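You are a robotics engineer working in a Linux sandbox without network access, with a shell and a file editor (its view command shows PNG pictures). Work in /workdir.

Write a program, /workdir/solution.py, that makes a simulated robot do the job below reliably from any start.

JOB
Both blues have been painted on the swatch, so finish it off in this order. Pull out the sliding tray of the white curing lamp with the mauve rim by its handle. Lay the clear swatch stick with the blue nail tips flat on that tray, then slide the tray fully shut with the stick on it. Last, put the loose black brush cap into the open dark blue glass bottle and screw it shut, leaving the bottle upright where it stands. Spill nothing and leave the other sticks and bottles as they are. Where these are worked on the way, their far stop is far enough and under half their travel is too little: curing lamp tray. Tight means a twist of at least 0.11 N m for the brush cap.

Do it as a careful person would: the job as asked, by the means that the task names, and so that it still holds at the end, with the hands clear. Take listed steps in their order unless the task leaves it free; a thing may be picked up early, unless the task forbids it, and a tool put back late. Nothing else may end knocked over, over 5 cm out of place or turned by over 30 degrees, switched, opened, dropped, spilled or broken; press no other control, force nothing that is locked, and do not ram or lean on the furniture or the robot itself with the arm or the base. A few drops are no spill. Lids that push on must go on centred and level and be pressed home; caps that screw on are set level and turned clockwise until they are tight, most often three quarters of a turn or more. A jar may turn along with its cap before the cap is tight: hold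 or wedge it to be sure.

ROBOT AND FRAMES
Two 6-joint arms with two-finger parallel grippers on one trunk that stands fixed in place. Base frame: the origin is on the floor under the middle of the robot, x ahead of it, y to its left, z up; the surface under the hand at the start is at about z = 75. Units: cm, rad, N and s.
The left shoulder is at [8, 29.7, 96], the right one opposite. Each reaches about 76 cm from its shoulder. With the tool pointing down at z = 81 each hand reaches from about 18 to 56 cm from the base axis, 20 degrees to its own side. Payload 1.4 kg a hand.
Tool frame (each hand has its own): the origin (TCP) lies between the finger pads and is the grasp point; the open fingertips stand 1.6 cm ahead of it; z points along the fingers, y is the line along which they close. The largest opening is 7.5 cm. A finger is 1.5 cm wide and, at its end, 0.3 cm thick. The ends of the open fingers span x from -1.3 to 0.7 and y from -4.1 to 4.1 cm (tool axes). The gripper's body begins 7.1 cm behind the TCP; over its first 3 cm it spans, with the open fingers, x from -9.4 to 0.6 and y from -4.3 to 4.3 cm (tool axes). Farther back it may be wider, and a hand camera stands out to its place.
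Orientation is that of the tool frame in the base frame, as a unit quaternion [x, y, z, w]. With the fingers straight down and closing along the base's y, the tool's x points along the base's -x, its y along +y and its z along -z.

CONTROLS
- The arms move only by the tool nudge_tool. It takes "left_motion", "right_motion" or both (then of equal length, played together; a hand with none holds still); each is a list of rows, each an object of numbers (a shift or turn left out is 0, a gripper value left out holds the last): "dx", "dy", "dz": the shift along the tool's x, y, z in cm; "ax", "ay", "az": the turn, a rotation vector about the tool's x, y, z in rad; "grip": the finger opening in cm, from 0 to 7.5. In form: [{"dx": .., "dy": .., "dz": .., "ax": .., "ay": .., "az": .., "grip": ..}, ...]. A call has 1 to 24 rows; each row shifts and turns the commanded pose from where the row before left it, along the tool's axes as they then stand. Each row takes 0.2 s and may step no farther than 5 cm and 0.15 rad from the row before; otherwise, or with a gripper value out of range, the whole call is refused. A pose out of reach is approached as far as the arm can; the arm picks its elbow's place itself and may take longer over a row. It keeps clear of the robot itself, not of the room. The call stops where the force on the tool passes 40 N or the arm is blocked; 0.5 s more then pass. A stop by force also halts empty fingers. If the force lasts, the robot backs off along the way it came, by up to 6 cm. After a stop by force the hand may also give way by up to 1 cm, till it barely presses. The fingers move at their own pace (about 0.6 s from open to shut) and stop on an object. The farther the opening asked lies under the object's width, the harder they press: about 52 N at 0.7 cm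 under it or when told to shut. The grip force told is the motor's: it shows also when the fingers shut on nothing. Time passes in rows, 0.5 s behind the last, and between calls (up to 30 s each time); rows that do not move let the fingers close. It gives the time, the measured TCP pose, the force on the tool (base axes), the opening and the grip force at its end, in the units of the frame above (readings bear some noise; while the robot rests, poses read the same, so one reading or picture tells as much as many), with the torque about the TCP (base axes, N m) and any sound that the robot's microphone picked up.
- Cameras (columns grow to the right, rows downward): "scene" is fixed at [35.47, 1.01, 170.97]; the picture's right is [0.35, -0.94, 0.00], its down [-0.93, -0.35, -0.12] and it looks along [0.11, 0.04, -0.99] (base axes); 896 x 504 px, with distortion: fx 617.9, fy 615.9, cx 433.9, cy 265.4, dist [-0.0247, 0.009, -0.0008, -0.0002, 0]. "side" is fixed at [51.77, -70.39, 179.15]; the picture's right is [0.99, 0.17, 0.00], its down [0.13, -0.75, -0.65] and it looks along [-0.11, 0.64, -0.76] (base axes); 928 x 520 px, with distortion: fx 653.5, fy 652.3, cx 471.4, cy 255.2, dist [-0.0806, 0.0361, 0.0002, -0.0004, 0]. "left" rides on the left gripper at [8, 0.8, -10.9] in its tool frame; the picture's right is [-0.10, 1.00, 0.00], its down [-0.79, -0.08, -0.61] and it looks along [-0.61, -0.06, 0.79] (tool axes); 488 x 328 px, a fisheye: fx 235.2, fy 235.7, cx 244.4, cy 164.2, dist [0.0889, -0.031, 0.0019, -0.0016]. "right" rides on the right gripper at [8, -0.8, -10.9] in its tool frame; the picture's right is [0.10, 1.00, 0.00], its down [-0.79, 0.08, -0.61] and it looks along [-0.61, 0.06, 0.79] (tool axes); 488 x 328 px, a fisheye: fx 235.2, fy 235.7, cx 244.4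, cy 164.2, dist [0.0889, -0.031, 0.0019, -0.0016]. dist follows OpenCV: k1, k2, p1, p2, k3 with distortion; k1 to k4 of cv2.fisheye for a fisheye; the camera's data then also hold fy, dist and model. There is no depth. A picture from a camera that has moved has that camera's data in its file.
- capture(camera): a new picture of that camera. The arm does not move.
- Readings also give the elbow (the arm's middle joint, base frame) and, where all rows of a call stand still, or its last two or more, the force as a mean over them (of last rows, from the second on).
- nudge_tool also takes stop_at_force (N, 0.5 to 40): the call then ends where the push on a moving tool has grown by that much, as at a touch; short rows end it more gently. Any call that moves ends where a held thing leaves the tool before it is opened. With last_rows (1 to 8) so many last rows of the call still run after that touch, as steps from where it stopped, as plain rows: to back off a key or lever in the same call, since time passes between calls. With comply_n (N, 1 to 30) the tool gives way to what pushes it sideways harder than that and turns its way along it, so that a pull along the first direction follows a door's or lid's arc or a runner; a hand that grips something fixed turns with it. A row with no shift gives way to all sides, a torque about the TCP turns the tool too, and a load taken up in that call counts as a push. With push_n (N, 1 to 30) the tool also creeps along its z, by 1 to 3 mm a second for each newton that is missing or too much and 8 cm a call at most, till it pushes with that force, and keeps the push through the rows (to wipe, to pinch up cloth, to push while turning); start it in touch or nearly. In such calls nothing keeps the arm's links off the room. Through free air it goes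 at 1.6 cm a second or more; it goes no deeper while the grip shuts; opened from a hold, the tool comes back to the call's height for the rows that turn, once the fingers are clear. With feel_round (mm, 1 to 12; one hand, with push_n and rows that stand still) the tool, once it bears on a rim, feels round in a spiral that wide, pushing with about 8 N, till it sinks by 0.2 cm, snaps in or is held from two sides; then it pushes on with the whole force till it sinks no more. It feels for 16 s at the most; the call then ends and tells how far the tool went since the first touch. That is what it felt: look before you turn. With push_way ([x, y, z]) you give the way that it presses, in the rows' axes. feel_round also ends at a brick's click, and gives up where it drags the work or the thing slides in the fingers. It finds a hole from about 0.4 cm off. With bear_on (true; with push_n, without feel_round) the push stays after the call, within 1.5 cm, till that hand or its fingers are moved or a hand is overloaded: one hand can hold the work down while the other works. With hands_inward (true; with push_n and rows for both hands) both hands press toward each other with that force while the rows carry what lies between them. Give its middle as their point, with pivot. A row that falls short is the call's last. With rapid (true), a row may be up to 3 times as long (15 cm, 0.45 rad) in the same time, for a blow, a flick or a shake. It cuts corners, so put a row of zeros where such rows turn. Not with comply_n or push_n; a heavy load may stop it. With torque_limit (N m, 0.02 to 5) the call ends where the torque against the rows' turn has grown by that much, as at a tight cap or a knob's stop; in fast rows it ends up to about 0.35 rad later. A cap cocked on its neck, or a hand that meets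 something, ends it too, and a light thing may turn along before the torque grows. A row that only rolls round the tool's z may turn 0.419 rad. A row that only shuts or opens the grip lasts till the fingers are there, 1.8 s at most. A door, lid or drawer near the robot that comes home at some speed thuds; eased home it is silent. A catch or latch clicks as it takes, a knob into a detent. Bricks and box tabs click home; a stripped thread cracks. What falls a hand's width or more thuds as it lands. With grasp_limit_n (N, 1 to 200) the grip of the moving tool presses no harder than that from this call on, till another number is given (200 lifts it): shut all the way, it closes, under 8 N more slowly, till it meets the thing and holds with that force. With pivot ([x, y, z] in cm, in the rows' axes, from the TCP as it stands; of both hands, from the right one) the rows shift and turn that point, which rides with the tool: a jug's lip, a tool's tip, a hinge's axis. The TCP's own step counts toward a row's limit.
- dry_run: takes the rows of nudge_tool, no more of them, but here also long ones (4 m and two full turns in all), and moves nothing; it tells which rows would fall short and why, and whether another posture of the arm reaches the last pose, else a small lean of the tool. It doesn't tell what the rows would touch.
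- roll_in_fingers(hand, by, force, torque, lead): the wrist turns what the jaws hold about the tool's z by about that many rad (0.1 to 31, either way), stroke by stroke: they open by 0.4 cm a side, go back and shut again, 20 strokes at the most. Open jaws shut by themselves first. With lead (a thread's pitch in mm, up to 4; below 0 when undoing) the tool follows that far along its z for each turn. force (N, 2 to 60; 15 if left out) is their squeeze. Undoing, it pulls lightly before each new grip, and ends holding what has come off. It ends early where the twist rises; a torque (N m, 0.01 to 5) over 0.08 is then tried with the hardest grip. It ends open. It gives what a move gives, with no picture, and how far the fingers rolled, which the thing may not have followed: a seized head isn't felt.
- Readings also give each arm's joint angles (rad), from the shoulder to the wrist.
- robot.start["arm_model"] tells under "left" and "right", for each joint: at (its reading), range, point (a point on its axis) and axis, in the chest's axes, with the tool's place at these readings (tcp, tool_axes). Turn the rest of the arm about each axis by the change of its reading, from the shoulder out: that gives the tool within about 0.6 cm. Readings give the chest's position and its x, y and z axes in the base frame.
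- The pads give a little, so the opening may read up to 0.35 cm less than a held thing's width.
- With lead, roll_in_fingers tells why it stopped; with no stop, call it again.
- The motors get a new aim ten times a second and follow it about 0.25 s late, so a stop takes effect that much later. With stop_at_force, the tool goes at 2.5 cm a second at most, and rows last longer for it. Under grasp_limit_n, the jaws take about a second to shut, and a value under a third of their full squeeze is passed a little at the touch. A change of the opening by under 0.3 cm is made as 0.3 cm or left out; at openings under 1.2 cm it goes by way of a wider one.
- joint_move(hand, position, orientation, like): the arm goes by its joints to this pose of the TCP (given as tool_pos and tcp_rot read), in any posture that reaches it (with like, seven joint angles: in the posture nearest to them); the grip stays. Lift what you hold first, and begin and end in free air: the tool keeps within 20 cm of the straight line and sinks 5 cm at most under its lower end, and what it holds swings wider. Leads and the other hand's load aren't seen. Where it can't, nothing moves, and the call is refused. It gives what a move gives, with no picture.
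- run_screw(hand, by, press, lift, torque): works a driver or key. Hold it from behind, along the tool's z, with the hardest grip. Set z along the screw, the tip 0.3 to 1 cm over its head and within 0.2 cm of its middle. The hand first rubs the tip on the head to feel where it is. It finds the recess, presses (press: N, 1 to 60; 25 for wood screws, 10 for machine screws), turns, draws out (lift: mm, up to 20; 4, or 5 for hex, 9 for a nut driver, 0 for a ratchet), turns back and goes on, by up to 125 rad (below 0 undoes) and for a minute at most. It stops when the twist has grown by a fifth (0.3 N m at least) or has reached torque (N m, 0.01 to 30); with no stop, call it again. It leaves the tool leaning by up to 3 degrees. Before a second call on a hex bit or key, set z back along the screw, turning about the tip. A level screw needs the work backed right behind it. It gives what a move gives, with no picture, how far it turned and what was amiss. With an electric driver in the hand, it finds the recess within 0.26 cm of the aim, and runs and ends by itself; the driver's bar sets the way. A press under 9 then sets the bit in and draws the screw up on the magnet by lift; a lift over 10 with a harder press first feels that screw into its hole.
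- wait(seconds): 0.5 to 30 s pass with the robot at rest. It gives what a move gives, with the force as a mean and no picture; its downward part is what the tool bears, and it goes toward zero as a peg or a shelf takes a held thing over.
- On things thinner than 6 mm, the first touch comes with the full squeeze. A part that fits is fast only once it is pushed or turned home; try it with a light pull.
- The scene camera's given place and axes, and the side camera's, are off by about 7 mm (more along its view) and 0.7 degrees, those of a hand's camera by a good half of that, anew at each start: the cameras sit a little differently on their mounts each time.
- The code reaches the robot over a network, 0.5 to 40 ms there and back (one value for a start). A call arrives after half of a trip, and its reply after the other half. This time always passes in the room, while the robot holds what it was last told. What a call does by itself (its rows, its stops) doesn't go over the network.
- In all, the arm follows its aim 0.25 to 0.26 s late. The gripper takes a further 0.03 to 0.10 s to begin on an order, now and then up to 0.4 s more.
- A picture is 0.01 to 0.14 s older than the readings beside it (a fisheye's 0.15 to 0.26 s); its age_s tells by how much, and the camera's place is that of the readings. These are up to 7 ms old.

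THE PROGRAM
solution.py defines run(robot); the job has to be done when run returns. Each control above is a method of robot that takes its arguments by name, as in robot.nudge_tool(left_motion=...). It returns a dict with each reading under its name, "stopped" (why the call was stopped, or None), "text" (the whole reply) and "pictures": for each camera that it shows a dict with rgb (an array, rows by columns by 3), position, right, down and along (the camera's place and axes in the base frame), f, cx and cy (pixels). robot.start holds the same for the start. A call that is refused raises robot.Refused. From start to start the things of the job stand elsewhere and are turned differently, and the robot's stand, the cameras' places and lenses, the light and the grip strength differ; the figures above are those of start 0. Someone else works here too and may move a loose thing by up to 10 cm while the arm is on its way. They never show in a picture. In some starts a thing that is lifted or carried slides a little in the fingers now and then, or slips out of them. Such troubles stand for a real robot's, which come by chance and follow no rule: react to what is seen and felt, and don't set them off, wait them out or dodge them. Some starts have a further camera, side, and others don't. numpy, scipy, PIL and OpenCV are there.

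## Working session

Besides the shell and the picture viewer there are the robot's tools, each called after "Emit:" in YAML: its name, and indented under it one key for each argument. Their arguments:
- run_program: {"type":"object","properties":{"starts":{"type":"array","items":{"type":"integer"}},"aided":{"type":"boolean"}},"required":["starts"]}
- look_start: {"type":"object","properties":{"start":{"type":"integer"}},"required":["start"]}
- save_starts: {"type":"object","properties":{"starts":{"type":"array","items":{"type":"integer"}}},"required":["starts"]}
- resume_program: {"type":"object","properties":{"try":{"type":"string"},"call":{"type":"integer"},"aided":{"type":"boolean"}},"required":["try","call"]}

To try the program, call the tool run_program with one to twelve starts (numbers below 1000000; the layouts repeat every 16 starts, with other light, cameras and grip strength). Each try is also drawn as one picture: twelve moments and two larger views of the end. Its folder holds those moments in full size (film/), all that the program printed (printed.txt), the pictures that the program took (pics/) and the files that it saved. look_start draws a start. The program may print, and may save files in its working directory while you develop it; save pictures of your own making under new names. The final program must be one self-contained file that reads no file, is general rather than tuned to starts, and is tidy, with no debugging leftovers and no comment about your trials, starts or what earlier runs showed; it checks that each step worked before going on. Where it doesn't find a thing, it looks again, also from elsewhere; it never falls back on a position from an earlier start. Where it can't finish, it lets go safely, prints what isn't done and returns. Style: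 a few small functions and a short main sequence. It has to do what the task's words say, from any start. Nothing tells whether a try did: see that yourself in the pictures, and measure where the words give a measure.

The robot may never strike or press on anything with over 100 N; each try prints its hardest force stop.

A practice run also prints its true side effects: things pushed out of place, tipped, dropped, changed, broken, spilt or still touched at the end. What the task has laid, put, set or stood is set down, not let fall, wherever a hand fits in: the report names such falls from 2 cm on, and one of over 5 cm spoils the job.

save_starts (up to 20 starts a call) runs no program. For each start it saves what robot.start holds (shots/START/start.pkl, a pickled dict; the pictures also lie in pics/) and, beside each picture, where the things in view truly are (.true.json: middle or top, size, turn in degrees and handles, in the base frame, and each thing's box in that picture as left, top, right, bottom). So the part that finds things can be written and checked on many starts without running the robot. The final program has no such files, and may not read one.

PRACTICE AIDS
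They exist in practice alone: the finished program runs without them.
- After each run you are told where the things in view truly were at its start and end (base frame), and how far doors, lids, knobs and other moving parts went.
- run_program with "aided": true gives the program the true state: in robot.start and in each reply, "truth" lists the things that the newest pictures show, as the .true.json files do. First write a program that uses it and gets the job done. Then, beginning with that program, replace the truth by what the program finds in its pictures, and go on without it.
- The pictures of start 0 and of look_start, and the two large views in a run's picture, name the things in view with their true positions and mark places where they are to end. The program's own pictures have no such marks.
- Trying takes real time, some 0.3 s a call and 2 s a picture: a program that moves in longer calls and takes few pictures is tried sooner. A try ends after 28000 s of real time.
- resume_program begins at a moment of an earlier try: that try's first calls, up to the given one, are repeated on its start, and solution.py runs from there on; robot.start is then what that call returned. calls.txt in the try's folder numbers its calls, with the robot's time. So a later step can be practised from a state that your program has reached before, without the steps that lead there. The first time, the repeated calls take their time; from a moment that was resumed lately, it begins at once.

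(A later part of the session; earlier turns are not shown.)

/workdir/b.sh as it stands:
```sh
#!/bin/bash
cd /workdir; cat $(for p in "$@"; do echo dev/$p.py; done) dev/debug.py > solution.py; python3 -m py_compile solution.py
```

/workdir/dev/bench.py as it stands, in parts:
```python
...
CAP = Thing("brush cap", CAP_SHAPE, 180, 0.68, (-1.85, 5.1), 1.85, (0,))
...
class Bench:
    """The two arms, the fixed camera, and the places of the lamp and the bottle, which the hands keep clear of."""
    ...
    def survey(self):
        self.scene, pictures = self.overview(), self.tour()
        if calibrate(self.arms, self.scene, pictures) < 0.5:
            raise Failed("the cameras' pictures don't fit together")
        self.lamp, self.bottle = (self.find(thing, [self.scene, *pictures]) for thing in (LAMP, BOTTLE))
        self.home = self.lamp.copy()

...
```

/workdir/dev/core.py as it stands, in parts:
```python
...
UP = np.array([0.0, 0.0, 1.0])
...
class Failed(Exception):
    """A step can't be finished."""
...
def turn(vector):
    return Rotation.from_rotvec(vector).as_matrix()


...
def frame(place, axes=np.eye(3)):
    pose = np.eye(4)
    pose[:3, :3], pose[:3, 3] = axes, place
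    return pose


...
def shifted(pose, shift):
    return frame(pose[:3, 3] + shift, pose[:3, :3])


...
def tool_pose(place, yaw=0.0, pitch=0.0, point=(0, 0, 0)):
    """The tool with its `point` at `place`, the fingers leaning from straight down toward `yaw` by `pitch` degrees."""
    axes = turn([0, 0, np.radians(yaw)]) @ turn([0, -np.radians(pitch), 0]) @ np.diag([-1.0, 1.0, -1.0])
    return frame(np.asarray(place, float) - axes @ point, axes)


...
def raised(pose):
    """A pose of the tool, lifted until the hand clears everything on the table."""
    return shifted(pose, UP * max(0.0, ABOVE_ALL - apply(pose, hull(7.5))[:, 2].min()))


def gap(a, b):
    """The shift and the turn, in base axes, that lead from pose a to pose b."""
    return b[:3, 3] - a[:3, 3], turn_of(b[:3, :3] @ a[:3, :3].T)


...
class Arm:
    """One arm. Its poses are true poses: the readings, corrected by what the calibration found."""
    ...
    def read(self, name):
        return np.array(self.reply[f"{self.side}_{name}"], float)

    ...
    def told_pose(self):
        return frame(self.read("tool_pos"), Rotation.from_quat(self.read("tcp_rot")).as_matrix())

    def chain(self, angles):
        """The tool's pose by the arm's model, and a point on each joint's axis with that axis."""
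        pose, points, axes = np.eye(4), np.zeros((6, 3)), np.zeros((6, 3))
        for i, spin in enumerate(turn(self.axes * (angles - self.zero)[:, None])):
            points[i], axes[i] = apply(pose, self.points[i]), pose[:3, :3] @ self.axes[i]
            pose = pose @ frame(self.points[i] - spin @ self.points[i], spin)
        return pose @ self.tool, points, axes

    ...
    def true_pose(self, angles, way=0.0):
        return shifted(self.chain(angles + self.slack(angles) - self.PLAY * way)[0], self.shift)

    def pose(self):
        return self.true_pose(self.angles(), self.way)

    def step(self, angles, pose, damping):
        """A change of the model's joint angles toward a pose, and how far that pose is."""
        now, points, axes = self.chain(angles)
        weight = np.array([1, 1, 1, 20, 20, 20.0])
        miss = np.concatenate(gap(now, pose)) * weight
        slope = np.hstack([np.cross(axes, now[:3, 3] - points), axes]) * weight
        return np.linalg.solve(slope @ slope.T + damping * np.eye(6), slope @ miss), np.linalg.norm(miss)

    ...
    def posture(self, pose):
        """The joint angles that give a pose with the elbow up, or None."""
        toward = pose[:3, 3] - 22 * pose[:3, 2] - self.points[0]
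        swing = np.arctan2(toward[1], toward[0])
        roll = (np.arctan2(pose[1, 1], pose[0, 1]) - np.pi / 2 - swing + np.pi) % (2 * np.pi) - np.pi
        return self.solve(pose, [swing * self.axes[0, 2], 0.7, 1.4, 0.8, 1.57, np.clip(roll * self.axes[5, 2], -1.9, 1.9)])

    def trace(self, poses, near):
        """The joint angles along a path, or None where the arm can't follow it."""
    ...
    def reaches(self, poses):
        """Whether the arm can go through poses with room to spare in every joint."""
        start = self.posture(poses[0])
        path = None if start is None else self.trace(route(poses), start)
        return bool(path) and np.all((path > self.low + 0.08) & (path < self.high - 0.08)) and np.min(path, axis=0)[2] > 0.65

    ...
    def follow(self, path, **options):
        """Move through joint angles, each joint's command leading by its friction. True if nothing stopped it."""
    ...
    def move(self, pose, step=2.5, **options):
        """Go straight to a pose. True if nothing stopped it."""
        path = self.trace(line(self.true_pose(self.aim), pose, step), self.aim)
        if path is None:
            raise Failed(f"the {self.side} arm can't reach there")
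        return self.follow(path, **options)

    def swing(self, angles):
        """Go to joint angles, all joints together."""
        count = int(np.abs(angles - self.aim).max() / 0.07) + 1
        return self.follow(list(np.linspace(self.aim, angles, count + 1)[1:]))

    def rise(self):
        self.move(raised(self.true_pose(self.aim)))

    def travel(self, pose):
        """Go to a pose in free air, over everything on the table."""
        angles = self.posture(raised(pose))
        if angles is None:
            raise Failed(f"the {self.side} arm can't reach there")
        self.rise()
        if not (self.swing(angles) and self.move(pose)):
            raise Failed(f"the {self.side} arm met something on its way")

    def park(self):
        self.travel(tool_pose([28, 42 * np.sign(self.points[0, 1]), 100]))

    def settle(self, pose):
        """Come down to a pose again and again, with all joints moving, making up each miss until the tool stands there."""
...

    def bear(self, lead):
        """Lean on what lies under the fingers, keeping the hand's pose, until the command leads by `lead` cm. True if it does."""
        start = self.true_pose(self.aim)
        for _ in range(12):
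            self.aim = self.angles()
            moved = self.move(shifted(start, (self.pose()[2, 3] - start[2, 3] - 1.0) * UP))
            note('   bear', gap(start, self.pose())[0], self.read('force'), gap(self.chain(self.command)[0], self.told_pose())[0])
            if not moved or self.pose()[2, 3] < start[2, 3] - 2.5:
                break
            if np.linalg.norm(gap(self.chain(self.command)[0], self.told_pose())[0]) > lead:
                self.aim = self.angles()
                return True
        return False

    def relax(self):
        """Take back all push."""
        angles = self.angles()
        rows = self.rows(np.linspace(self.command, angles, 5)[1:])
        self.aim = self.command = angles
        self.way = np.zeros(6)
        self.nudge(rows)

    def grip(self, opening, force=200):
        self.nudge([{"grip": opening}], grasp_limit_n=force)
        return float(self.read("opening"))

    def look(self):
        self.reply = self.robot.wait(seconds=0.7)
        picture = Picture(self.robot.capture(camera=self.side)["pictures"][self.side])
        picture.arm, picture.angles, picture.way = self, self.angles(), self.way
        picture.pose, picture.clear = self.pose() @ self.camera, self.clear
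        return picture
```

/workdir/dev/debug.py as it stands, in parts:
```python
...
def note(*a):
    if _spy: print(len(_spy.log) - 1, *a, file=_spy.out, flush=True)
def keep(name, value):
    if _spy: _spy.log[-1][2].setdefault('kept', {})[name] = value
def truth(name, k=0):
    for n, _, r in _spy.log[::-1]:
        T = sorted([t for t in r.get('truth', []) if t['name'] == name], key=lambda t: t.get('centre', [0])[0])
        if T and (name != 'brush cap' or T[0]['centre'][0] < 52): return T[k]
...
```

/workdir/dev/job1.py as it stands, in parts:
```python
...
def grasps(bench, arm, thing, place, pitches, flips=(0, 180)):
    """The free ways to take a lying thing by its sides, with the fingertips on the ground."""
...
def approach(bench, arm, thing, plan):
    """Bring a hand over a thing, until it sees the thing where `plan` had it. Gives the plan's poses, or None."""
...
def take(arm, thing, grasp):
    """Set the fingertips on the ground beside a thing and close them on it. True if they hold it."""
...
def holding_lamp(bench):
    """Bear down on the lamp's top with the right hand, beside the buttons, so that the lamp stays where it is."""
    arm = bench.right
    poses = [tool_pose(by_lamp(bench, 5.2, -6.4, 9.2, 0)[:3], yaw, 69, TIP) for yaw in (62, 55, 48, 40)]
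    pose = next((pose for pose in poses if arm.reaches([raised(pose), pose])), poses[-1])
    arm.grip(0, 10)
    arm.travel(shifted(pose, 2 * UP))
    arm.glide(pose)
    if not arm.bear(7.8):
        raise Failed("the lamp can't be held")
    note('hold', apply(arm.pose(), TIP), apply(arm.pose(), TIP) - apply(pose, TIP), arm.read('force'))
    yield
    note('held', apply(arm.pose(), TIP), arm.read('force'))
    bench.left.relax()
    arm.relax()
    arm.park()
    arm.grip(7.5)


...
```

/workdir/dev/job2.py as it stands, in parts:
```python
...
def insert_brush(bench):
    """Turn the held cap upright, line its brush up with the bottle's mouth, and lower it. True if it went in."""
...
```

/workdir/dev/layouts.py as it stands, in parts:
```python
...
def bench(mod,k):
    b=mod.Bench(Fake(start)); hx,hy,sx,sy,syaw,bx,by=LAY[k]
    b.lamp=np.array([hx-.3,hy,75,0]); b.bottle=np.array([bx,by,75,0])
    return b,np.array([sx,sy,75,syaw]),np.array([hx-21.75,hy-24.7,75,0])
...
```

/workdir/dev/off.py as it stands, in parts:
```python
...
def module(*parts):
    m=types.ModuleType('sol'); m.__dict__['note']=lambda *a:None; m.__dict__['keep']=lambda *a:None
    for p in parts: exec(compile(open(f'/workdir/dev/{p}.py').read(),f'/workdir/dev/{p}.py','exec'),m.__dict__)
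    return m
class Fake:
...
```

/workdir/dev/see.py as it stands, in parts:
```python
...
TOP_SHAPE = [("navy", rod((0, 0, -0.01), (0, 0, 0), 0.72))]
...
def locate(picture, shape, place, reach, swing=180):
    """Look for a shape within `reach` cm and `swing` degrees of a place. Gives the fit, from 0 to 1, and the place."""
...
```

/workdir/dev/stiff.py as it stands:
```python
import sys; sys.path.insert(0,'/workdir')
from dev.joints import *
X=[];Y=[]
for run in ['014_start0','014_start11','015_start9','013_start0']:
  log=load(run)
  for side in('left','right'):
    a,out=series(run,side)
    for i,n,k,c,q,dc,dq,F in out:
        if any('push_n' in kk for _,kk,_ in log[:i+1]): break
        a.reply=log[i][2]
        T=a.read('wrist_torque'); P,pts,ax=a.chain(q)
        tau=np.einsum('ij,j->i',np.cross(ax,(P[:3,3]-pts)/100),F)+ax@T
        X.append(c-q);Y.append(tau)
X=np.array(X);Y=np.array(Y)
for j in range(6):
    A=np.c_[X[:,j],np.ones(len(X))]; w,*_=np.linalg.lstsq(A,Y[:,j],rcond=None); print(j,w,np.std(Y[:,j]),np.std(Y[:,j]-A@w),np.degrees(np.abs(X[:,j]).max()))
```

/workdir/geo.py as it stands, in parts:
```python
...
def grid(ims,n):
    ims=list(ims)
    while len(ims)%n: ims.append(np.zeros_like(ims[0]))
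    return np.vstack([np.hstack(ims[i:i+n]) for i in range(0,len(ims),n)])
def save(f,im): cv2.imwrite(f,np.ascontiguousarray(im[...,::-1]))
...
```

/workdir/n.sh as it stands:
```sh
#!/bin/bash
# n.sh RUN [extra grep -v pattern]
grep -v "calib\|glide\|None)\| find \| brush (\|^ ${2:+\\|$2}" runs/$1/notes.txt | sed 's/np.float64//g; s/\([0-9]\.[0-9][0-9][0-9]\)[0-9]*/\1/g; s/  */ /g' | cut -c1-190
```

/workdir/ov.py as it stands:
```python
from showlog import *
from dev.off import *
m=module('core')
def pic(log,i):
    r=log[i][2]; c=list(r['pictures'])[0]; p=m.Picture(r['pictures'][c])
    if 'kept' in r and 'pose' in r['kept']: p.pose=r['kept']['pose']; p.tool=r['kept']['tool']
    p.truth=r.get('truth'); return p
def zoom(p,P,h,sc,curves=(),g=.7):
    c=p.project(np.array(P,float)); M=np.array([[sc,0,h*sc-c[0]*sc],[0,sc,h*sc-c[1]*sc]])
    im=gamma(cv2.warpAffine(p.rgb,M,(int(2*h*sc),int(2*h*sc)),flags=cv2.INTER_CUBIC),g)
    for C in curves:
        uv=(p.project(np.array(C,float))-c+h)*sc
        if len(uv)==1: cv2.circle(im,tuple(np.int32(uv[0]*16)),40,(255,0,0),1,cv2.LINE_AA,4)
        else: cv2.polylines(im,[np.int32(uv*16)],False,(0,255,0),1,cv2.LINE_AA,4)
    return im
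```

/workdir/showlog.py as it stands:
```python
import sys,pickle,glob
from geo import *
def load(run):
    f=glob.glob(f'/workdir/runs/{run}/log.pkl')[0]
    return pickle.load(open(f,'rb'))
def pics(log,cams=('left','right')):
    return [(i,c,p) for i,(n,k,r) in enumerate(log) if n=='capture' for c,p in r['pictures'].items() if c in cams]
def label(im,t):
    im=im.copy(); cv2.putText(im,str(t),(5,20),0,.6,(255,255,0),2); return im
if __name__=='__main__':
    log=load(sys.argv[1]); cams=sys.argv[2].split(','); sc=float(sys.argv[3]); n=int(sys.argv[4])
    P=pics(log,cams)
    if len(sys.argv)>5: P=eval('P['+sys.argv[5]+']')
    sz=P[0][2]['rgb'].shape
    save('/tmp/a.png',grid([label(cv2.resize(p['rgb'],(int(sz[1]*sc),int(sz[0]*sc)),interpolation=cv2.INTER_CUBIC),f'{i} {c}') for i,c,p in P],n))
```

```bash
cd /workdir && cat > dev/win.py <<'EOF'
import sys; sys.path.insert(0,'/workdir')
from dev.layouts import *
mod=module('core','calib','see','bench','job1')
b,_,_=bench(mod,0)
for r in b.arms:
  for z in (0,2,3,4,6):
    print(r.side,z,[r.posture(mod.tool_pose(b.bottle[:3]+(7.1+z)*mod.UP,y,0)) for y in (40,)])
b,_,_=bench(mod,15)
print(b.right.posture(mod.tool_pose([52.4,-20.7,86],0,0)))
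EOF
python3 dev/win.py; grep -n "thread\|screw\|tight" -i runs/027_start21/*.txt | head; ls runs/027_start21; python3 - <<'EOF'
import sys; sys.path.insert(0,'/workdir')
from showlog import load
L=load('027_start21')
for t in L[-1][2].get('truth',[]):
    if 'cap' in t['name'] or 'blue pol' in t['name']: print(t)
print(L[215][2]['text'])
EOF
```

```text
right 0 [None]
right 2 [None]
right 3 [None]
right 4 [None]
right 6 [None]
left 0 [array([0.53, 1.09, 0.79, 1.25, 1.57, 1.23])]
left 2 [array([0.53, 1.09, 0.72, 1.33, 1.57, 1.23])]
left 3 [array([0.53, 1.09, 0.67, 1.37, 1.57, 1.23])]
left 4 [array([0.53, 1.1 , 0.62, 1.42, 1.57, 1.23])]
left 6 [None]
None
calls.txt
film
film.png
log.pkl
notes.txt
pics
printed.txt
solution.py
{'name': 'blue polish bottle', 'centre': [33.2, -13.3, 77.6], 'size': [3.3, 3.3, 5.2], 'yaw': 144.0, 'tilt': 0, 'foot_top_z': [75.0, 80.2]}
{'name': 'brush cap', 'centre': [33.2, -13.3, 79.3], 'size': [1.9, 1.9, 7.0], 'yaw': -84.0, 'tilt': 0, 'foot_top_z': [75.8, 82.8]}
{'name': 'brush cap', 'centre': [57.8, -32.4, 76.0], 'size': [1.9, 1.9, 7.0], 'yaw': -47.0, 'tilt': 91, 'foot_top_z': [74.8, 77.3]}
{'name': 'brush cap', 'centre': [68.1, -39.6, 79.3], 'size': [1.9, 1.9, 7.0], 'yaw': -117.0, 'tilt': 0, 'foot_top_z': [75.8, 82.8]}
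time: 336.3
left_tool_pos: [28.08, 42.09, 100.13]
left_tcp_rot: [-0.017, 1.0, -0.003, 0.013]
left_force: [1.4, 0.7, -0.4]
left_wrist_torque: [0.05, -0.03, 0.02]
left_opening: 7.51
left_grasp_force: 0.0
left_joint angles: [-0.442, 0.056, 0.0, 1.679, 1.384, 1.553, -0.41]
left_elbow: [9.12, 31.5, 122.4]
right_tool_pos: [31.61, -13.85, 81.72]
right_tcp_rot: [0.542, 0.833, -0.057, 0.095]
right_force: [-3.9, -2.4, 23.4]
right_wrist_torque: [-0.24, 0.11, 0.1]
right_opening: 1.71
right_grasp_force: 36.2
right_joint angles: [0.543, 0.302, 0.0, 2.14, 0.719, 1.792, 1.696]
right_elbow: [14.42, -24.89, 121.19]
right joints allow a turn about the tool's z of: [0.175, -4.014]
chest position: [-0.05, 0.01, 96.0]
chest axes: [[1.0, 0.0, 0.0003], [0.0, 1.0, -0.0001], [-0.0003, 0.0001, 1.0]]
```

```bash
cd /workdir && python3 - <<'EOF'
import re
s=open('dev/core.py').read()
s=s.replace('''    def rise(self):
        self.move(raised(self.true_pose(self.aim)))

    def travel(self, pose):
        """Go to a pose in free air, over everything on the table."""
        angles = self.posture(raised(pose))
        if angles is None:
            raise Failed(f"the {self.side} arm can't reach there")
        self.rise()
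        if not (self.swing(angles) and self.move(pose)):
''','''    def above(self, pose):
        """A pose, raised over everything on the table and drawn in as far as the arm's reach asks."""
        inward = (self.points[0] - pose[:3, 3]) * [1, 1, 0]
        for share in (0, 0.04, 0.08, 0.12):
            if self.posture(high := shifted(raised(pose), share * inward)) is not None:
                return high
        raise Failed(f"the {self.side} arm can't reach there")

    def rise(self):
        self.move(self.above(self.true_pose(self.aim)))

    def travel(self, pose):
        """Go to a pose in free air, over everything on the table."""
        angles = self.posture(self.above(pose))
        self.rise()
        if not (self.swing(angles) and self.move(pose)):
''')
s=s.replace('''    def bear(self, lead):
        """Lean on what lies under the fingers, keeping the hand's pose, until the command leads by `lead` cm. True if it does."""
        start = self.true_pose(self.aim)
        for _ in range(12):
            self.aim = self.angles()
            moved = self.move(shifted(start, (self.pose()[2, 3] - start[2, 3] - 1.0) * UP))
''','''    def bear(self, force):
        """Lean on what lies under the fingers, keeping the hand's pose, with `force` or as hard as the arm can. True if it bears."""
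        start = self.true_pose(self.aim)
        for _ in range(14):
            self.aim = self.angles()
            down = np.clip((force - self.read("force")[2]) / 10, 0.3, 1.0)
            moved = self.move(shifted(start, (self.pose()[2, 3] - start[2, 3] - down) * UP))
''')
s=s.replace('''            if np.linalg.norm(gap(self.chain(self.command)[0], self.told_pose())[0]) > lead:
''','''            if self.read("force")[2] > force or np.linalg.norm(gap(self.chain(self.command)[0], self.told_pose())[0]) > 7.8:
''')
open('dev/core.py','w').write(s)
s=open('dev/job1.py').read()
s=s.replace('arm.bear(7.8)','arm.bear(25)')
open('dev/job1.py','w').write(s)
EOF
cat > dev/e12.py <<'EOF'

def tr(tag,look=False):
    if look: B.robot.capture(camera='right')
    c,b=truth('brush cap'),truth('blue polish bottle')
    note('TRUE',tag,'cap',c['centre'],c['foot_top_z'][1],c['tilt'],c['yaw'],'bottle',b['centre'],b['tilt'],b['yaw']); keep('true',(c,b))
def run(robot):
    global B
    B=b=Bench(robot); b.survey(); r=b.right
    poses=approach(b,r,CAP,lambda place:next(([g] for g in grasps(b,r,CAP,place,(40,),(0,))),None))
    take(r,CAP,poses[0]); r.grip(0,30)
    ok=insert_brush(b); tr('inserted',True)
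    if not ok: return
    r.grip(3.5); tr('released',True); r.move(shifted(r.true_pose(r.aim),3.5*UP)); r.rise(); r.grip(7.5)
    b.left.park()
    top=b.bottle+[0,0,7.9,0]
    at=lambda yaw,z=0: tool_pose(top[:3]+(z-0.8)*UP,yaw,12)
    ys=[y for y in range(170,-130,-10) if r.reaches([at(y,2),at(y)])]; note('yaws',ys[0],ys[-1],len(ys))
    r.travel(at(ys[-1],2.5)); r.move(at(ys[-1]))
    def spin(ys,**k): return r.follow(r.trace([at(y) for y in ys],r.aim),**k)
    for stroke in range(4):
        s1,p1=locate(r.look(),TOP_SHAPE,top,1.5,0)
        spin(ys[::-1])
        s2,p2=locate(r.look(),TOP_SHAPE,top,1.5,0); note('top',s1,p1,s2,p2); top=(p1+p2)/2
        r.settle(at(ys[0])); r.grip(0,200); note('gripped',r.read('opening'),r.read('grasp_force')); tr('gripped',True)
        r.bear(30); tr('pressed',True)
        top0=top; top=top.copy(); top[:3]=r.true_pose(r.aim)[:3,3]+0.8*UP
        for y in range(ys[0],ys[-1],-30):
            ok=spin(np.arange(y,max(y-30,ys[-1]),-3.)-3,**({'torque_limit':0.12} if stroke!=3 else {}))
            note('turn',y,ok,gap(r.true_pose(r.aim),r.pose())[0],np.degrees(gap(r.true_pose(r.aim),r.pose())[1]),r.read('force'),r.pose()[:3,:3].T@r.read('wrist_torque'),np.degrees(r.command-r.angles())); tr('turned',True)
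            if not ok or stroke==3 and y<ys[0]-40: break
        top=top0
        r.relax(); r.grip(7.5); tr('open',True); spin([y2 for y2 in ys if y2<y])
    b.park(); robot.capture(camera='scene'); tr('end')
EOF
./b.sh core calib see bench job1 job2 e12
```

```text
(no output)
```

Emit:
run_program:
  starts: [16,21]
  aided: true

```text
start 16: the program ran to its end; ended at 410 s after 234 calls; force stops 0; side effects: polish blue/cap is still touched; picture: runs/028_start16/film.png
truly, at the start (base frame, cm): curing lamp tray middle [70.7, 14.5, 76.2], slid to 0.0 (shut 0.0, open 12.5); blue swatch stick middle [45.8, 19.4, 75.2], turned -151.0 degrees; curing lamp bed top [72.0, 14.5, 76.2], turned -90.0 degrees; blue polish bottle middle [46.3, 1.4, 77.6], turned -166.0 degrees; brush cap middle [41.7, -10.2, 75.9], turned -90.0 degrees; practice tip stick middle [51.3, 40.3, 75.2], turned -90.0 degrees; practice tip stick middle [54.4, 40.2, 75.2], turned -92.0 degrees; thirty second button middle [67.5, 18.1, 84.3], slid to -0.0 (shut 0.0, open 0.2); practice tip stick middle [57.5, 39.0, 75.2], turned -89.0 degrees; sixty second button middle [67.5, 14.5, 84.3], slid to -0.0 (shut 0.0, open 0.2); ninety-nine second button middle [67.5, 10.9, 84.3], slid to -0.0 (shut 0.0, open 0.2); dryer fan middle [67.6, 37.5, 83.2], turned to -0.0 degrees (shut 0.0, open 360.0); yellow swatch stick middle [59.5, -2.4, 75.3], turned 179.0 degrees; nail dryer middle [68.0, 37.5, 79.9], turned -90.0 degrees; brush cap middle [57.8, -22.4, 76.0], turned -47.0 degrees; gel curing lamp middle [73.0, 14.5, 79.6], turned -90.0 degrees
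truly, at the end (base frame, cm): curing lamp tray middle [70.7, 14.5, 76.2], slid to 0.0 (shut 0.0, open 12.5); blue swatch stick middle [45.8, 19.4, 75.2], turned -151.0 degrees; blue polish bottle middle [46.3, 1.4, 77.6], turned -166.0 degrees; brush cap middle [45.7, 1.4, 84.3], turned -179.0 degrees; yellow swatch stick middle [59.5, -2.4, 75.3], turned 179.0 degrees; ninety-nine second button middle [67.5, 10.9, 84.3], slid to -0.0 (shut 0.0, open 0.2); sixty second button middle [67.5, 14.5, 84.3], slid to -0.0 (shut 0.0, open 0.2); thirty second button middle [67.5, 18.1, 84.3], slid to -0.0 (shut 0.0, open 0.2); brush cap middle [57.8, -22.4, 76.0], turned -47.0 degrees; green swatch stick middle [58.1, -26.3, 75.3], turned -177.0 degrees; brush cap middle [76.5, -4.5, 79.3], turned -102.0 degrees; gel curing lamp middle [73.0, 14.5, 79.6], turned -90.0 degrees; orange gel bottle middle [76.5, -4.5, 77.7], turned -102.0 degrees; brush cap middle [72.5, -17.4, 79.3], turned -102.0 degrees; blue gel bottle middle [65.4, -23.9, 77.7], turned -4.0 degrees; flowered work mat middle [65.8, -23.0, 75.1], turned -90.0 degrees
truly, parts that move: curing lamp tray slides from 0 (shut) to 125 (open) mm: 0 at the start, 0 to 0 on the way, 0 at the end; thirty second button slides from 0 (shut) to 2 (open) mm: -0 at the start, -0 to -0 on the way, -0 at the end; sixty second button slides from 0 (shut) to 2 (open) mm: -0 at the start, -0 to -0 on the way, -0 at the end; ninety-nine second button slides from 0 (shut) to 2 (open) mm: -0 at the start, -0 to -0 on the way, -0 at the end; dryer fan turns from 0 (shut) to 360 (open) degrees: -0 at the start, -0 to -0 on the way, -0 at the end; dryer switch turns from -12 (shut) to 12 (open) degrees: -12 at the start, -12 to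 -12 on the way, -12 at the end

start 21: the program ran to its end; ended at 440 s after 270 calls; force stops 0; side effects: none; picture: runs/028_start21/film.png
truly, at the start (base frame, cm): curing lamp tray middle [70.7, 4.5, 76.2], slid to 0.0 (shut 0.0, open 12.5); blue swatch stick middle [28.2, 13.2, 75.2], turned 93.0 degrees; blue polish bottle middle [31.5, -14.3, 77.6], turned -42.0 degrees; brush cap middle [41.7, -20.2, 75.9], turned -90.0 degrees; yellow swatch stick middle [59.5, -12.4, 75.3], turned 179.0 degrees; practice tip stick middle [51.3, 30.3, 75.2], turned -90.0 degrees; brush cap middle [57.8, -32.4, 76.0], turned -47.0 degrees; practice tip stick middle [54.4, 30.2, 75.2], turned -92.0 degrees; spray bottle middle [61.6, 67.0, 100.5], turned -160.0 degrees; green swatch stick middle [58.1, -36.3, 75.3], turned -177.0 degrees; ninety-nine second button middle [67.5, 0.9, 84.3], slid to -0.0 (shut 0.0, open 0.2); practice tip stick middle [57.5, 29.0, 75.2], turned -89.0 degrees; sixty second button middle [67.5, 4.5, 84.3], slid to -0.0 (shut 0.0, open 0.2); thirty second button middle [67.5, 8.1, 84.3], slid to -0.0 (shut 0.0, open 0.2); blue gel bottle middle [65.4, -33.9, 77.7], turned -4.0 degrees
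truly, at the end (base frame, cm): curing lamp tray middle [70.7, 4.5, 76.2], slid to 0.0 (shut 0.0, open 12.5); blue swatch stick middle [28.2, 13.2, 75.2], turned 93.0 degrees; curing lamp bed top [72.0, 4.5, 76.2], turned -90.0 degrees; blue polish bottle middle [31.1, -14.8, 77.6], turned -55.0 degrees; brush cap middle [31.1, -14.8, 79.4], turned -137.0 degrees; practice tip stick middle [51.3, 30.3, 75.2], turned -90.0 degrees; brush cap middle [57.8, -32.4, 76.0], turned -47.0 degrees; practice tip stick middle [54.4, 30.2, 75.2], turned -92.0 degrees; pink swatch stick middle [57.8, -47.2, 75.3], turned -179.0 degrees; green swatch stick middle [58.1, -36.3, 75.3], turned -177.0 degrees; orange swatch stick middle [58.1, -50.3, 75.3], turned 178.0 degrees; purple swatch stick middle [57.5, -53.5, 75.3], turned -178.0 degrees; practice tip stick middle [57.5, 29.0, 75.2], turned -89.0 degrees; lint-free wipe middle [55.6, -61.6, 75.0], its own corners [[52.2, -58.7, 75.0], [52.8, -64.9, 75.0], [59.0, -64.5, 75.0], [58.4, -58.3, 75.0]], 100% lying open; spray bottle middle [61.6, 67.0, 100.5], turned -160.0 degrees; brush cap middle [68.1, -39.6, 79.3], turned -117.0 degrees
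truly, parts that move: curing lamp tray slides from 0 (shut) to 125 (open) mm: 0 at the start, 0 to 0 on the way, 0 at the end; ninety-nine second button slides from 0 (shut) to 2 (open) mm: -0 at the start, -0 to -0 on the way, -0 at the end; sixty second button slides from 0 (shut) to 2 (open) mm: -0 at the start, -0 to -0 on the way, -0 at the end; thirty second button slides from 0 (shut) to 2 (open) mm: -0 at the start, -0 to -0 on the way, -0 at the end; dryer fan turns from 0 (shut) to 360 (open) degrees: -0 at the start, -0 to -0 on the way, -0 at the end; dryer switch turns from -12 (shut) to 12 (open) degrees: -12 at the start, -12 to -12 on the way, -12 at the end
```

```bash
cd /workdir && ./n.sh 028_start16 'settle\|lower' | tail -42; echo; ./n.sh 028_start21 'settle\|lower' | tail -85; cat runs/028_*/printed.txt
```

```text
65 approach brush cap 0.753 [ 39.71 -10.38 75. -0.5 ] [ 39.5 -10.46 75. -0.5 ]
72 touch [ 0.01 -0.01 0.07] [-3.8 -2.6 7.4]
73 took 1.76 14.6 [0.2 0.05 0.06]
82 side -120 25 0 ((-0.020), (2.280), (0.020))
87 side -40 20 -35 ((-0.109), (2.130), (0.020))
87 miss [-0.07 -0.08 0.51] offset [-0.07 -0.08 2.17] lean 0.184
87 TRUE measured cap [46.0, 1.3, 85.8] 89.3 1 180.0 bottle [46.3, 1.4, 77.6] 0 -166.0
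95 side -120 25 0 ((0.009), (0.720), (0.020))
100 side -40 20 -35 ((-0.029), (0.600), (3.330e-16))
100 miss [ 0.02 -0.05 0.01] offset [-0.01 -0.03 0.64] lean 0.984
100 TRUE measured cap [46.1, 1.3, 84.3] 87.8 1 -180.0 bottle [46.3, 1.4, 77.6] 0 -166.0
110 depth 0.464
116 side -120 25 0 ((0.009), (1.050), (-0.009))
121 side -40 20 -35 ((0.289), (1.140), (-0.019))
121 miss [ 0.19 -0. 0.06] offset [0.16 0.25 1.21] lean 0.288
121 TRUE measured cap [46.2, 1.6, 84.9] 88.4 1 -180.0 bottle [46.3, 1.4, 77.6] 0 -166.0
134 side -120 25 0 ((-0.249), (0.660), (0.010))
139 side -40 20 -35 ((0.009), (0.450), (0.020))
139 miss [-0.26 0. -0.06] offset [-0.19 0.17 0.68] lean -0.292
139 TRUE measured cap [46.0, 1.6, 84.3] 87.8 1 -180.0 bottle [46.3, 1.4, 77.6] 0 -166.0
152 side -120 25 0 ((-1.110e-16), (0.360), (0.030))
157 side -40 20 -35 ((-0.060), (0.300), (3.330e-16))
157 miss [ 0.05 0.03 -0.03] offset [-0.03 -0.05 0.31] lean 1.477
157 TRUE measured cap [46.1, 1.3, 84.0] 87.5 1 -180.0 bottle [46.3, 1.4, 77.6] 0 -166.0
167 depth 3.820
173 side -120 25 0 ((-0.119), (1.170), (0.030))
178 side -40 20 -35 ((0.009), (0.870), (0.020))
178 miss [ 0.01 0.08 -0.08] offset [-0.09 0.09 1.08] lean 0.689
178 TRUE measured cap [46.1, 1.4, 85.0] 88.5 2 -180.0 bottle [46.3, 1.4, 77.6] 0 -166.0
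188 depth 0.541
194 side -120 25 0 ((0.019), (0.870), (-0.019))
199 side -40 20 -35 ((-0.020), (0.630), (0.020))
199 miss [-0.03 -0.06 -0.05] offset [ 0.01 -0.03 0.73] lean -1.773
199 TRUE measured cap [46.3, 1.3, 84.6] 88.2 0 -179.0 bottle [46.3, 1.4, 77.6] 0 -166.0
210 depth 0.637
216 side -120 25 0 ((-0.259), (1.110), (0.020))
221 side -40 20 -35 ((-0.109), (1.020), (0.020))
221 miss [-0.01 0.11 0.21] offset [-0.26 0.08 1.14] lean 0.206
221 TRUE measured cap [46.0, 1.3, 84.8] 88.3 1 -180.0 bottle [46.3, 1.4, 77.6] 0 -166.0
232 depth 0.696
234 TRUE inserted cap [45.7, 1.4, 84.3] 87.8 1 -179.0 bottle [46.3, 1.4, 77.6] 0 -166.0

98 side -120 20 -35 ((0.079), (0.570), (-0.019))
104 side -40 20 40 ((-1.110e-16), (0.660), (-0.029))
104 miss [ 0.1 0.03 -0.03] offset [ 0.06 -0.05 0.58] lean 0.210
104 TRUE measured cap [31.3, -14.4, 84.3] 87.8 1 -180.0 bottle [31.5, -14.3, 77.6] 0 -42.0
116 depth 4.620
117 TRUE inserted cap [31.5, -14.3, 79.6] 83.2 1 179.0 bottle [31.5, -14.3, 77.7] 1 -42.0
119 TRUE released cap [31.5, -14.2, 79.6] 83.1 0 179.0 bottle [31.5, -14.2, 77.6] 0 -42.0
125 yaws 140 -80 23
135 top 0.927 [ 31.79 -14.79 82.9 0. ] 0.922 [ 31.04 -14.04 82.9 0. ]
139 gripped 1.77 52.8
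140 TRUE gripped cap [31.4, -14.4, 79.7] 83.2 2 180.0 bottle [31.4, -14.4, 77.7] 2 -41.0
141 bear [ 0.01 -0.02 -0.08] [-3.8 -1.6 9.1] [-0.18 -0.09 0.47]
142 bear [ 0.01 0.14 -0.16] [-5.3 -1.9 16. ] [-0.22 -0.04 1.33]
143 bear [ 0.06 0.13 -0.23] [-3.8 0.4 22.7] [-0.19 0.07 2.19]
144 bear [ 0.06 0.13 -0.26] [-2.6 0.9 27.8] [-0.12 0.16 2.81]
145 bear [-0.02 0.1 -0.39] [-3.9 0.2 29.3] [-0.17 0.2 2.89]
146 bear [-0.05 0.06 -0.51] [-2.6 1. 30.2] [-0.19 0.13 2.99]
147 TRUE pressed cap [31.5, -14.3, 79.6] 83.1 0 -180.0 bottle [31.5, -14.3, 77.6] 0 -42.0
148 STOP nudge_tool stopped in row 3 (right hand): the torque grew by the amount asked; the commanded pose is now the measured one
148 
148 turn 140 False [-0. 0.07 -0.01] [0. 0. 0.15] [-0.6 0.4 1.6] [-0.07 -0. 0.1 ] [0. 0. 0. 0. 0. 0.]
149 TRUE turned cap [31.0, -14.6, 79.7] 83.2 1 176.0 bottle [31.0, -14.6, 77.7] 1 -40.0
152 TRUE open cap [31.5, -14.3, 79.6] 83.1 0 176.0 bottle [31.5, -14.3, 77.6] 0 -40.0
160 top 0.904 [ 31.57 -14.78 82.9 0. ] 0.874 [ 31.06 -14.16 82.9 0. ]
169 gripped 1.77 53.2
170 TRUE gripped cap [31.5, -14.3, 79.6] 83.1 0 177.0 bottle [31.5, -14.3, 77.6] 0 -40.0
171 bear [ 0.12 0.24 -0.15] [0.8 2.7 8.1] [0.71 0.67 0.89]
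172 bear [ 0.11 0.22 -0.22] [ 1.5 2.2 15.5] [0.8 0.81 1.74]
173 bear [ 0.15 0.21 -0.27] [-1.3 2.3 22.9] [0.94 0.99 2.61]
174 bear [ 0.15 0.18 -0.29] [-2.5 1.3 25.9] [1.07 1.18 3.19]
175 bear [ 0.05 0.16 -0.44] [-3.3 1. 28.3] [1.16 1.22 3.36]
176 bear [-0.1 0.04 -0.64] [-2.9 2.4 29.2] [1.08 1.14 3.39]
177 bear [-0.13 0.01 -0.71] [-3.6 2.1 30.5] [0.92 1.11 3.53]
178 TRUE pressed cap [31.5, -14.3, 79.6] 83.1 1 176.0 bottle [31.5, -14.3, 77.6] 0 -40.0
179 STOP nudge_tool stopped in row 3 (right hand): the torque grew by the amount asked; the commanded pose is now the measured one
179 
179 turn 140 False [ 0.01 0.05 -0.01] [0. 0. 0.12] [-0.2 -0.4 1.9] [-0.08 0.01 0.02] [0. 0. 0. 0. 0. 0.]
180 TRUE turned cap [30.8, -14.8, 79.6] 83.2 1 172.0 bottle [30.8, -14.8, 77.7] 1 -40.0
183 TRUE open cap [30.8, -14.8, 79.6] 83.1 0 172.0 bottle [30.8, -14.8, 77.6] 0 -40.0
191 top 0.658 [ 30.77 -14.92 82.9 0. ] 0.539 [ 30.7 -14.89 82.9 0. ]
199 gripped 1.77 53.0
200 TRUE gripped cap [30.7, -14.8, 79.6] 83.1 1 172.0 bottle [30.8, -14.8, 77.6] 1 -40.0
201 bear [ 0.07 0.12 -0.11] [0.2 0.1 9.6] [0.8 0.47 0.84]
202 bear [ 0.09 0.1 -0.13] [-0.1 1.2 16. ] [0.81 0.53 1.75]
203 bear [ 0.07 0.15 -0.21] [-1.8 -1.1 23.6] [0.88 0.63 2.58]
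204 bear [ 0.06 0.12 -0.25] [-1. 0.7 27.4] [0.96 0.69 3.09]
205 bear [ 0.03 0.04 -0.4 ] [-3. 1.4 29.8] [0.95 0.54 3.13]
206 bear [ 0.02 -0. -0.51] [-3.5 -0.2 30.4] [1.03 0.55 3.29]
207 TRUE pressed cap [30.8, -14.8, 79.6] 83.1 1 172.0 bottle [30.8, -14.8, 77.6] 0 -40.0
208 turn 140 True [0.15 0.03 0.27] [ 0.14 -0.93 0.35] [-1.2 0.6 26.5] [-0.79 0.07 0.14] [-0.01 4.12 2.69 -5.03 0.02 -0.71]
209 TRUE turned cap [30.8, -14.8, 79.6] 83.1 1 142.0 bottle [30.8, -14.8, 77.6] 0 -42.0
210 turn 110 True [0.1 0.05 0.2 ] [ 0.15 -0.9 0.54] [-2.7 -0.7 27.1] [-0.7 0.37 0.1 ] [-0.16 4.05 2.6 -4.9 0.09 -0.57]
211 TRUE turned cap [30.9, -14.8, 79.6] 83.1 1 112.0 bottle [30.9, -14.8, 77.6] 0 -42.0
212 turn 80 True [0.1 0.06 0.17] [-0.07 -0.84 1.1 ] [-3.2 -0.6 27. ] [-0.37 0.52 -0.01] [-0.27 3.88 2.73 -5.03 0.07 -0.1 ]
213 TRUE turned cap [30.9, -14.8, 79.5] 83.1 0 83.0 bottle [30.9, -14.8, 77.6] 0 -42.0
214 turn 50 True [0.09 0.06 0.13] [ 0.28 -0.89 2.18] [-6.8 -1.2 25.9] [ 0.15 0.3 -0.16] [-0.15 4.09 2.32 -3.9 0.6 1.03]
215 TRUE turned cap [30.9, -14.8, 79.5] 83.0 0 54.0 bottle [30.9, -14.8, 77.6] 0 -43.0
216 turn 20 True [0.13 0.09 0.11] [-0.29 -0.56 3.05] [-6.1 -1.2 26.8] [ 0.27 -0.03 -0.11] [-0.36 4.27 2.28 -4.19 0.31 1.76]
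217 TRUE turned cap [31.0, -14.7, 79.5] 83.0 0 25.0 bottle [31.0, -14.7, 77.6] 0 -45.0
218 turn -10 True [0.26 0.17 0.04] [-0.11 -0.13 3.47] [-5.3 -2.1 27.2] [ 0.28 -0.18 -0.13] [-0.11 4.34 2.84 -4.17 0.5 2.42]
219 TRUE turned cap [31.1, -14.7, 79.5] 83.0 1 -5.0 bottle [31.1, -14.7, 77.6] 0 -49.0
220 turn -40 True [0.38 0.24 0.05] [ 0.31 -0.25 3.19] [-3.7 -2. 26.3] [ 0.39 -0.31 -0.17] [ 0.13 4.37 2.86 -3.87 -0.01 2.37]
221 TRUE turned cap [31.2, -14.6, 79.5] 83.0 1 -35.0 bottle [31.2, -14.6, 77.6] 0 -52.0
222 turn -70 True [ 0.36 0.29 -0.03] [ 0.33 -0.13 2.76] [-3.5 -3. 26.3] [ 0.21 -0.29 -0.08] [ 0.14 4.13 2.95 -3.96 -0.34 1.9 ]
223 TRUE turned cap [31.2, -14.6, 79.5] 83.0 1 -47.0 bottle [31.2, -14.6, 77.6] 0 -52.0
226 TRUE open cap [31.0, -14.8, 79.5] 83.0 0 -47.0 bottle [31.0, -14.8, 77.6] 0 -52.0
233 top 0.935 [ 31.1 -15.03 82.9 0. ] 0.926 [ 30.57 -14.67 82.9 0. ]
242 gripped 1.74 52.7
243 TRUE gripped cap [31.0, -14.8, 79.5] 83.0 0 -47.0 bottle [31.0, -14.8, 77.6] 0 -52.0
244 bear [0.11 0.12 0.04] [2.5 1. 8.9] [1.01 0.54 0.96]
245 bear [ 0.1 0.09 -0.04] [-1.6 0.2 16. ] [1.03 0.6 1.81]
246 bear [ 0.14 0.12 -0.1 ] [-2.7 0.4 24.5] [1.21 0.63 2.67]
247 bear [ 0.12 0.12 -0.15] [-3.1 -2.3 27.7] [1.29 0.75 3.08]
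248 bear [ 0.06 0.07 -0.24] [-2.8 0.1 27.5] [1.34 0.76 3.21]
249 bear [-0.03 -0.02 -0.44] [-1.4 -0.9 30. ] [1.31 0.71 3.22]
250 bear [-0.01 0.05 -0.44] [-4.2 -0.4 30.3] [1.31 0.59 3.46]
251 TRUE pressed cap [31.0, -14.8, 79.5] 83.0 1 -47.0 bottle [31.0, -14.8, 77.6] 0 -53.0
252 turn 140 True [0.15 0.09 0.27] [ 0.44 -1.12 0.53] [-2.8 -0.1 27.1] [-0.79 0.12 0.12] [ 0.04 4.21 3.04 -5.07 -0.09 -0.21]
253 TRUE turned cap [31.0, -14.8, 79.4] 83.0 1 -77.0 bottle [31.1, -14.8, 77.6] 0 -54.0
254 turn 110 True [0.2 0.12 0.23] [ 0.37 -1.13 0.36] [-2.3 -0.9 28. ] [-0.64 0.34 0.09] [ 0.01 4.02 3.19 -5.01 -0.13 -0.38]
255 TRUE turned cap [31.1, -14.8, 79.4] 82.9 1 -107.0 bottle [31.1, -14.8, 77.6] 0 -55.0
256 turn 80 True [0.23 0.08 0.13] [ 0.24 -1.19 1.09] [-4.6 -2.1 27.9] [-0.23 0.44 -0.01] [ 0.02 3.85 3.11 -4.81 -0.09 0.39]
257 TRUE turned cap [31.1, -14.8, 79.4] 82.9 0 -137.0 bottle [31.1, -14.8, 77.6] 0 -55.0
260 TRUE open cap [31.1, -14.8, 79.4] 82.9 0 -137.0 bottle [31.1, -14.8, 77.6] 0 -55.0
270 TRUE end cap [31.1, -14.8, 79.4] 82.9 0 -137.0 bottle [31.1, -14.8, 77.6] 0 -55.0
```

```bash
cd /workdir && cat dev/joints.py; sed -i "s/for run in \[.*\]:/for run in sys.argv[1:]:/; s/if any('push_n' in kk for _,kk,_ in log\[:i+1\]): break/if 'push_n' in k: continue/" dev/stiff.py; grep "lower\|depth\|settle" runs/028_start16/notes.txt | sed 's/  */ /g' | cut -c1-100 | sed -n '1,200p' | grep -B2 "lower\|depth" | tail -70
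```

```text
import sys; sys.path.insert(0,'/workdir')
from ov import *
def series(run,side):
    log=load(run); a=m.Arm(Fake(log[0][2]),side); q=a.angles(); C=a.chain(q)[0]; c=q.copy(); out=[]; lastq=q
    for i,(n,k,r) in enumerate(log):
        if n not in('nudge_tool','wait'): continue
        rows=k.get(side+'_motion'); c0=c.copy(); prev=c.copy()
        for w in rows or []:
            C=C@m.frame([w.get(x,0) for x in('dx','dy','dz')],m.turn([w.get(x,0) for x in('ax','ay','az')]))
            prev=c.copy()
            for _ in range(6): c=c+a.step(c,C,.05)[0]
        a.reply=r; q=a.angles()
        if r.get('stopped') and rows: C=a.chain(q)[0]; c=q.copy()
        out.append((i,n,len(rows or []),c.copy(),q,c-prev,q-lastq,a.read('force'))); lastq=q
    return a,out
if __name__=='__main__':
    a,out=series(sys.argv[1],sys.argv[2])
    for i,n,k,c,q,dc,dq,F in out:
        if int(sys.argv[3])<=i<=int(sys.argv[4]): print(i,n[:4],k,'c-q',np.degrees(c-q),'dq',np.degrees(dq))
107 settle [-0.16 -1.32 -1.86]
108 settle [ 0.47 -0.84 0.45]
109 lower 0.5 [ 0.01 0.08 -0.47] [-4.1 0.1 1.9]
110 lower 1.0 [ 0.03 0.14 -0.51] [-2. 0.4 3.1]
110 depth 0.4647744301913974
--
147 settle [0.74 0.65 1.84]
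158 settle [-0.01 0.29 1.26]
159 lower 0.5 [ 0.07 0.01 -0.49] [-1.1 0.1 1.1]
160 lower 1.0 [ 0.03 0.03 -0.94] [1. 0.7 1.8]
161 lower 1.5 [ 0.08 0.04 -1.38] [-0.8 0.3 3.1]
162 lower 2.0 [-0.03 0.05 -1.94] [-1.5 -0.2 1.5]
163 lower 2.5 [-0. -0.01 -2.46] [-3.2 0.4 2.7]
164 lower 3.0 [-0.05 -0.02 -3.11] [-2.7 -0.7 1.8]
165 lower 3.5 [-0.02 0.01 -3.51] [-2.7 -0.6 1.7]
166 lower 4.0 [ 0.01 0.04 -3.93] [-0.8 0. 1.3]
167 lower 4.5 [ 0.02 0.12 -3.95] [-2.1 0.1 2.6]
167 depth 3.8203101778520505
--
185 settle [ 0.29 -0.86 -0.19]
186 settle [ 0.72 -0.33 1.06]
187 lower 0.5 [-0.03 0.04 -0.46] [-2.8 0. 0.9]
188 lower 1.0 [ 0. 0.06 -0.65] [-2.4 0.1 3.3]
188 depth 0.5415191975048401
--
206 settle [ 0.27 -0.68 -1.18]
207 settle [-0.2 -1.73 0.85]
208 lower 0.5 [ 0.05 0.16 -0.38] [0.1 0.4 1.4]
209 lower 1.0 [ 0.11 0.13 -0.69] [-0.4 0. 2.3]
210 lower 1.5 [ 0.14 0.17 -0.72] [ 0.2 -0.4 3.4]
210 depth 0.6370798687870547
--
228 settle [-1.48 -0.53 -1.96]
229 settle [ 1.51 -2.53 -2.43]
230 lower 0.5 [-0.12 0.13 -0.36] [0.9 0.7 2.5]
231 lower 1.0 [-0.1 0.19 -0.47] [-1.6 0.7 2.2]
232 lower 1.5 [-0.06 0.3 -0.45] [-4.8 -0.9 4.9]
232 depth 0.6967189490009673
```

```bash
cd /workdir && python3 dev/stiff.py 028_start21 027_start21; cat showlog.py | head -40; cat dev/tline3.py; cat ov.py
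```

```text
import sys,pickle,glob
from geo import *
def load(run):
    f=glob.glob(f'/workdir/runs/{run}/log.pkl')[0]
    return pickle.load(open(f,'rb'))
def pics(log,cams=('left','right')):
    return [(i,c,p) for i,(n,k,r) in enumerate(log) if n=='capture' for c,p in r['pictures'].items() if c in cams]
def label(im,t):
    im=im.copy(); cv2.putText(im,str(t),(5,20),0,.6,(255,255,0),2); return im
if __name__=='__main__':
    log=load(sys.argv[1]); cams=sys.argv[2].split(','); sc=float(sys.argv[3]); n=int(sys.argv[4])
    P=pics(log,cams)
    if len(sys.argv)>5: P=eval('P['+sys.argv[5]+']')
    sz=P[0][2]['rgb'].shape
    save('/tmp/a.png',grid([label(cv2.resize(p['rgb'],(int(sz[1]*sc),int(sz[0]*sc)),interpolation=cv2.INTER_CUBIC),f'{i} {c}') for i,c,p in P],n))
from dev.tline import *
import time
keep=[]; mod.note=lambda *a:keep.append(a)
E=[];t=time.time()
for s,i,p,k in D:
    c,b=k['true']; off=np.array(c['centre'])-b['centre']
    sight,u,v,lean=mod.brush_offset(p,k['neck']); ac=np.cross(UP,sight)
    E.append((u+lean*3.5-off@ac,u-off@ac,v+off[:2]@sight[:2]*sight[2]-(c['foot_top_z'][0]-80.2),np.degrees(lean),keep[-1][1][0],keep[-1][2][0],-sight[2]))
E=np.array(E); st=E[:,-1]>.62; np.set_printoptions(precision=3); print(E[st]); print(E[st].mean(0),E[st].std(0)); print(E[~st].mean(0),E[~st].std(0),(time.time()-t)/len(D))
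from showlog import *
from dev.off import *
m=module('core')
def pic(log,i):
    r=log[i][2]; c=list(r['pictures'])[0]; p=m.Picture(r['pictures'][c])
    if 'kept' in r and 'pose' in r['kept']: p.pose=r['kept']['pose']; p.tool=r['kept']['tool']
    p.truth=r.get('truth'); return p
def zoom(p,P,h,sc,curves=(),g=.7):
    c=p.project(np.array(P,float)); M=np.array([[sc,0,h*sc-c[0]*sc],[0,sc,h*sc-c[1]*sc]])
    im=gamma(cv2.warpAffine(p.rgb,M,(int(2*h*sc),int(2*h*sc)),flags=cv2.INTER_CUBIC),g)
    for C in curves:
        uv=(p.project(np.array(C,float))-c+h)*sc
        if len(uv)==1: cv2.circle(im,tuple(np.int32(uv[0]*16)),40,(255,0,0),1,cv2.LINE_AA,4)
        else: cv2.polylines(im,[np.int32(uv*16)],False,(0,255,0),1,cv2.LINE_AA,4)
    return imTraceback (most recent call last):
  File "/workdir/dev/stiff.py", line 9, in <module>
    if 'push_n' in k: continue
       ^^^^^^^^^^^^^
TypeError: argument of type 'int' is not iterable
```

```bash
cd /workdir && sed -i "s/if 'push_n' in k: continue/if 'push_n' in log[i][1]: continue/" dev/stiff.py && cat > dev/stiff2.py <<'EOF'
import sys; sys.path.insert(0,'/workdir')
from dev.joints import *
X=[];Y=[]
for run in sys.argv[1:]:
  log=load(run); side='right'
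  a=m.Arm(Fake(log[0][2]),side); q=a.angles(); C=a.chain(q)[0]; c=q.copy()
  for i,(n,k,r) in enumerate(log):
    if n not in('nudge_tool','wait'): continue
    rows=k.get(side+'_motion')
    for w in rows or []:
        C=C@m.frame([w.get(x,0) for x in('dx','dy','dz')],m.turn([w.get(x,0) for x in('ax','ay','az')]))
        for _ in range(6): c=c+a.step(c,C,.05)[0]
    a.reply=r; q=a.angles()
    if r.get('stopped') and rows or 'push_n' in k: C=a.chain(q)[0]; c=q.copy(); continue
    if i<125: continue
    F=a.read('force'); T=a.read('wrist_torque'); P,pts,ax=a.chain(q)
    tau=np.einsum('ij,j->i',np.cross(ax,(P[:3,3]-pts)/100),F)+ax@T
    X.append(c-q);Y.append(-tau)
X=np.array(X);Y=np.array(Y)
for j in range(6):
    A=np.c_[X[:,j],np.ones(len(X))]; w,*_=np.linalg.lstsq(A,Y[:,j],rcond=None); print(j,w,np.std(Y[:,j]),np.std(Y[:,j]-A@w),np.degrees(np.abs(X[:,j]).max()))
EOF
python3 dev/stiff2.py 028_start21; python3 dev/stiff2.py 027_start21
python3 - <<'EOF'
import sys; sys.path.insert(0,'/workdir')
from ov import *
L=load('028_start16'); ims=[]
for i in (95,100,152,157,173,178):
    p=pic(L,i); ims.append(zoom(p,[46.1,1.35,80.2],45,4.5,g=.8))
save('/tmp/a.png',grid(ims,3))
EOF
```

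```text
0 [38.53 -0.22] 0.3066364756599407 0.26076342086165216 0.5828300247122638
1 [83.11  0.39] 2.9064165050224484 0.6283713758745847 4.952059753913236
2 [63.05  0.54] 1.9319619772797099 0.8249560902669794 3.6820977245145268
3 [ 7.52 -0.34] 0.567844189244267 0.40526858124181453 7.4976866069745896
4 [2.37 0.05] 0.1304535552724563 0.12926248000082324 0.9948046683879331
5 [ 8.05 -0.07] 0.11712399499803824 0.06808087609200264 2.416796689243977
0 [29.37 -0.03] 0.24125720786961904 0.2159478795390618 0.6331036583830989
1 [77.14  1.09] 2.253282558975922 0.6378603692219612 5.262800164157921
2 [39.19  0.48] 1.381387245289562 0.9396199904966305 4.081550784228373
3 [ 7.72 -0.26] 0.5634512440381 0.4312073042639982 8.615991373089125
4 [-0.32  0.03] 0.16625828721641558 0.16623877315881194 1.405034903437571
5 [7.6  0.02] 0.1142244512208478 0.08200189659412228 1.9201628951833483
```

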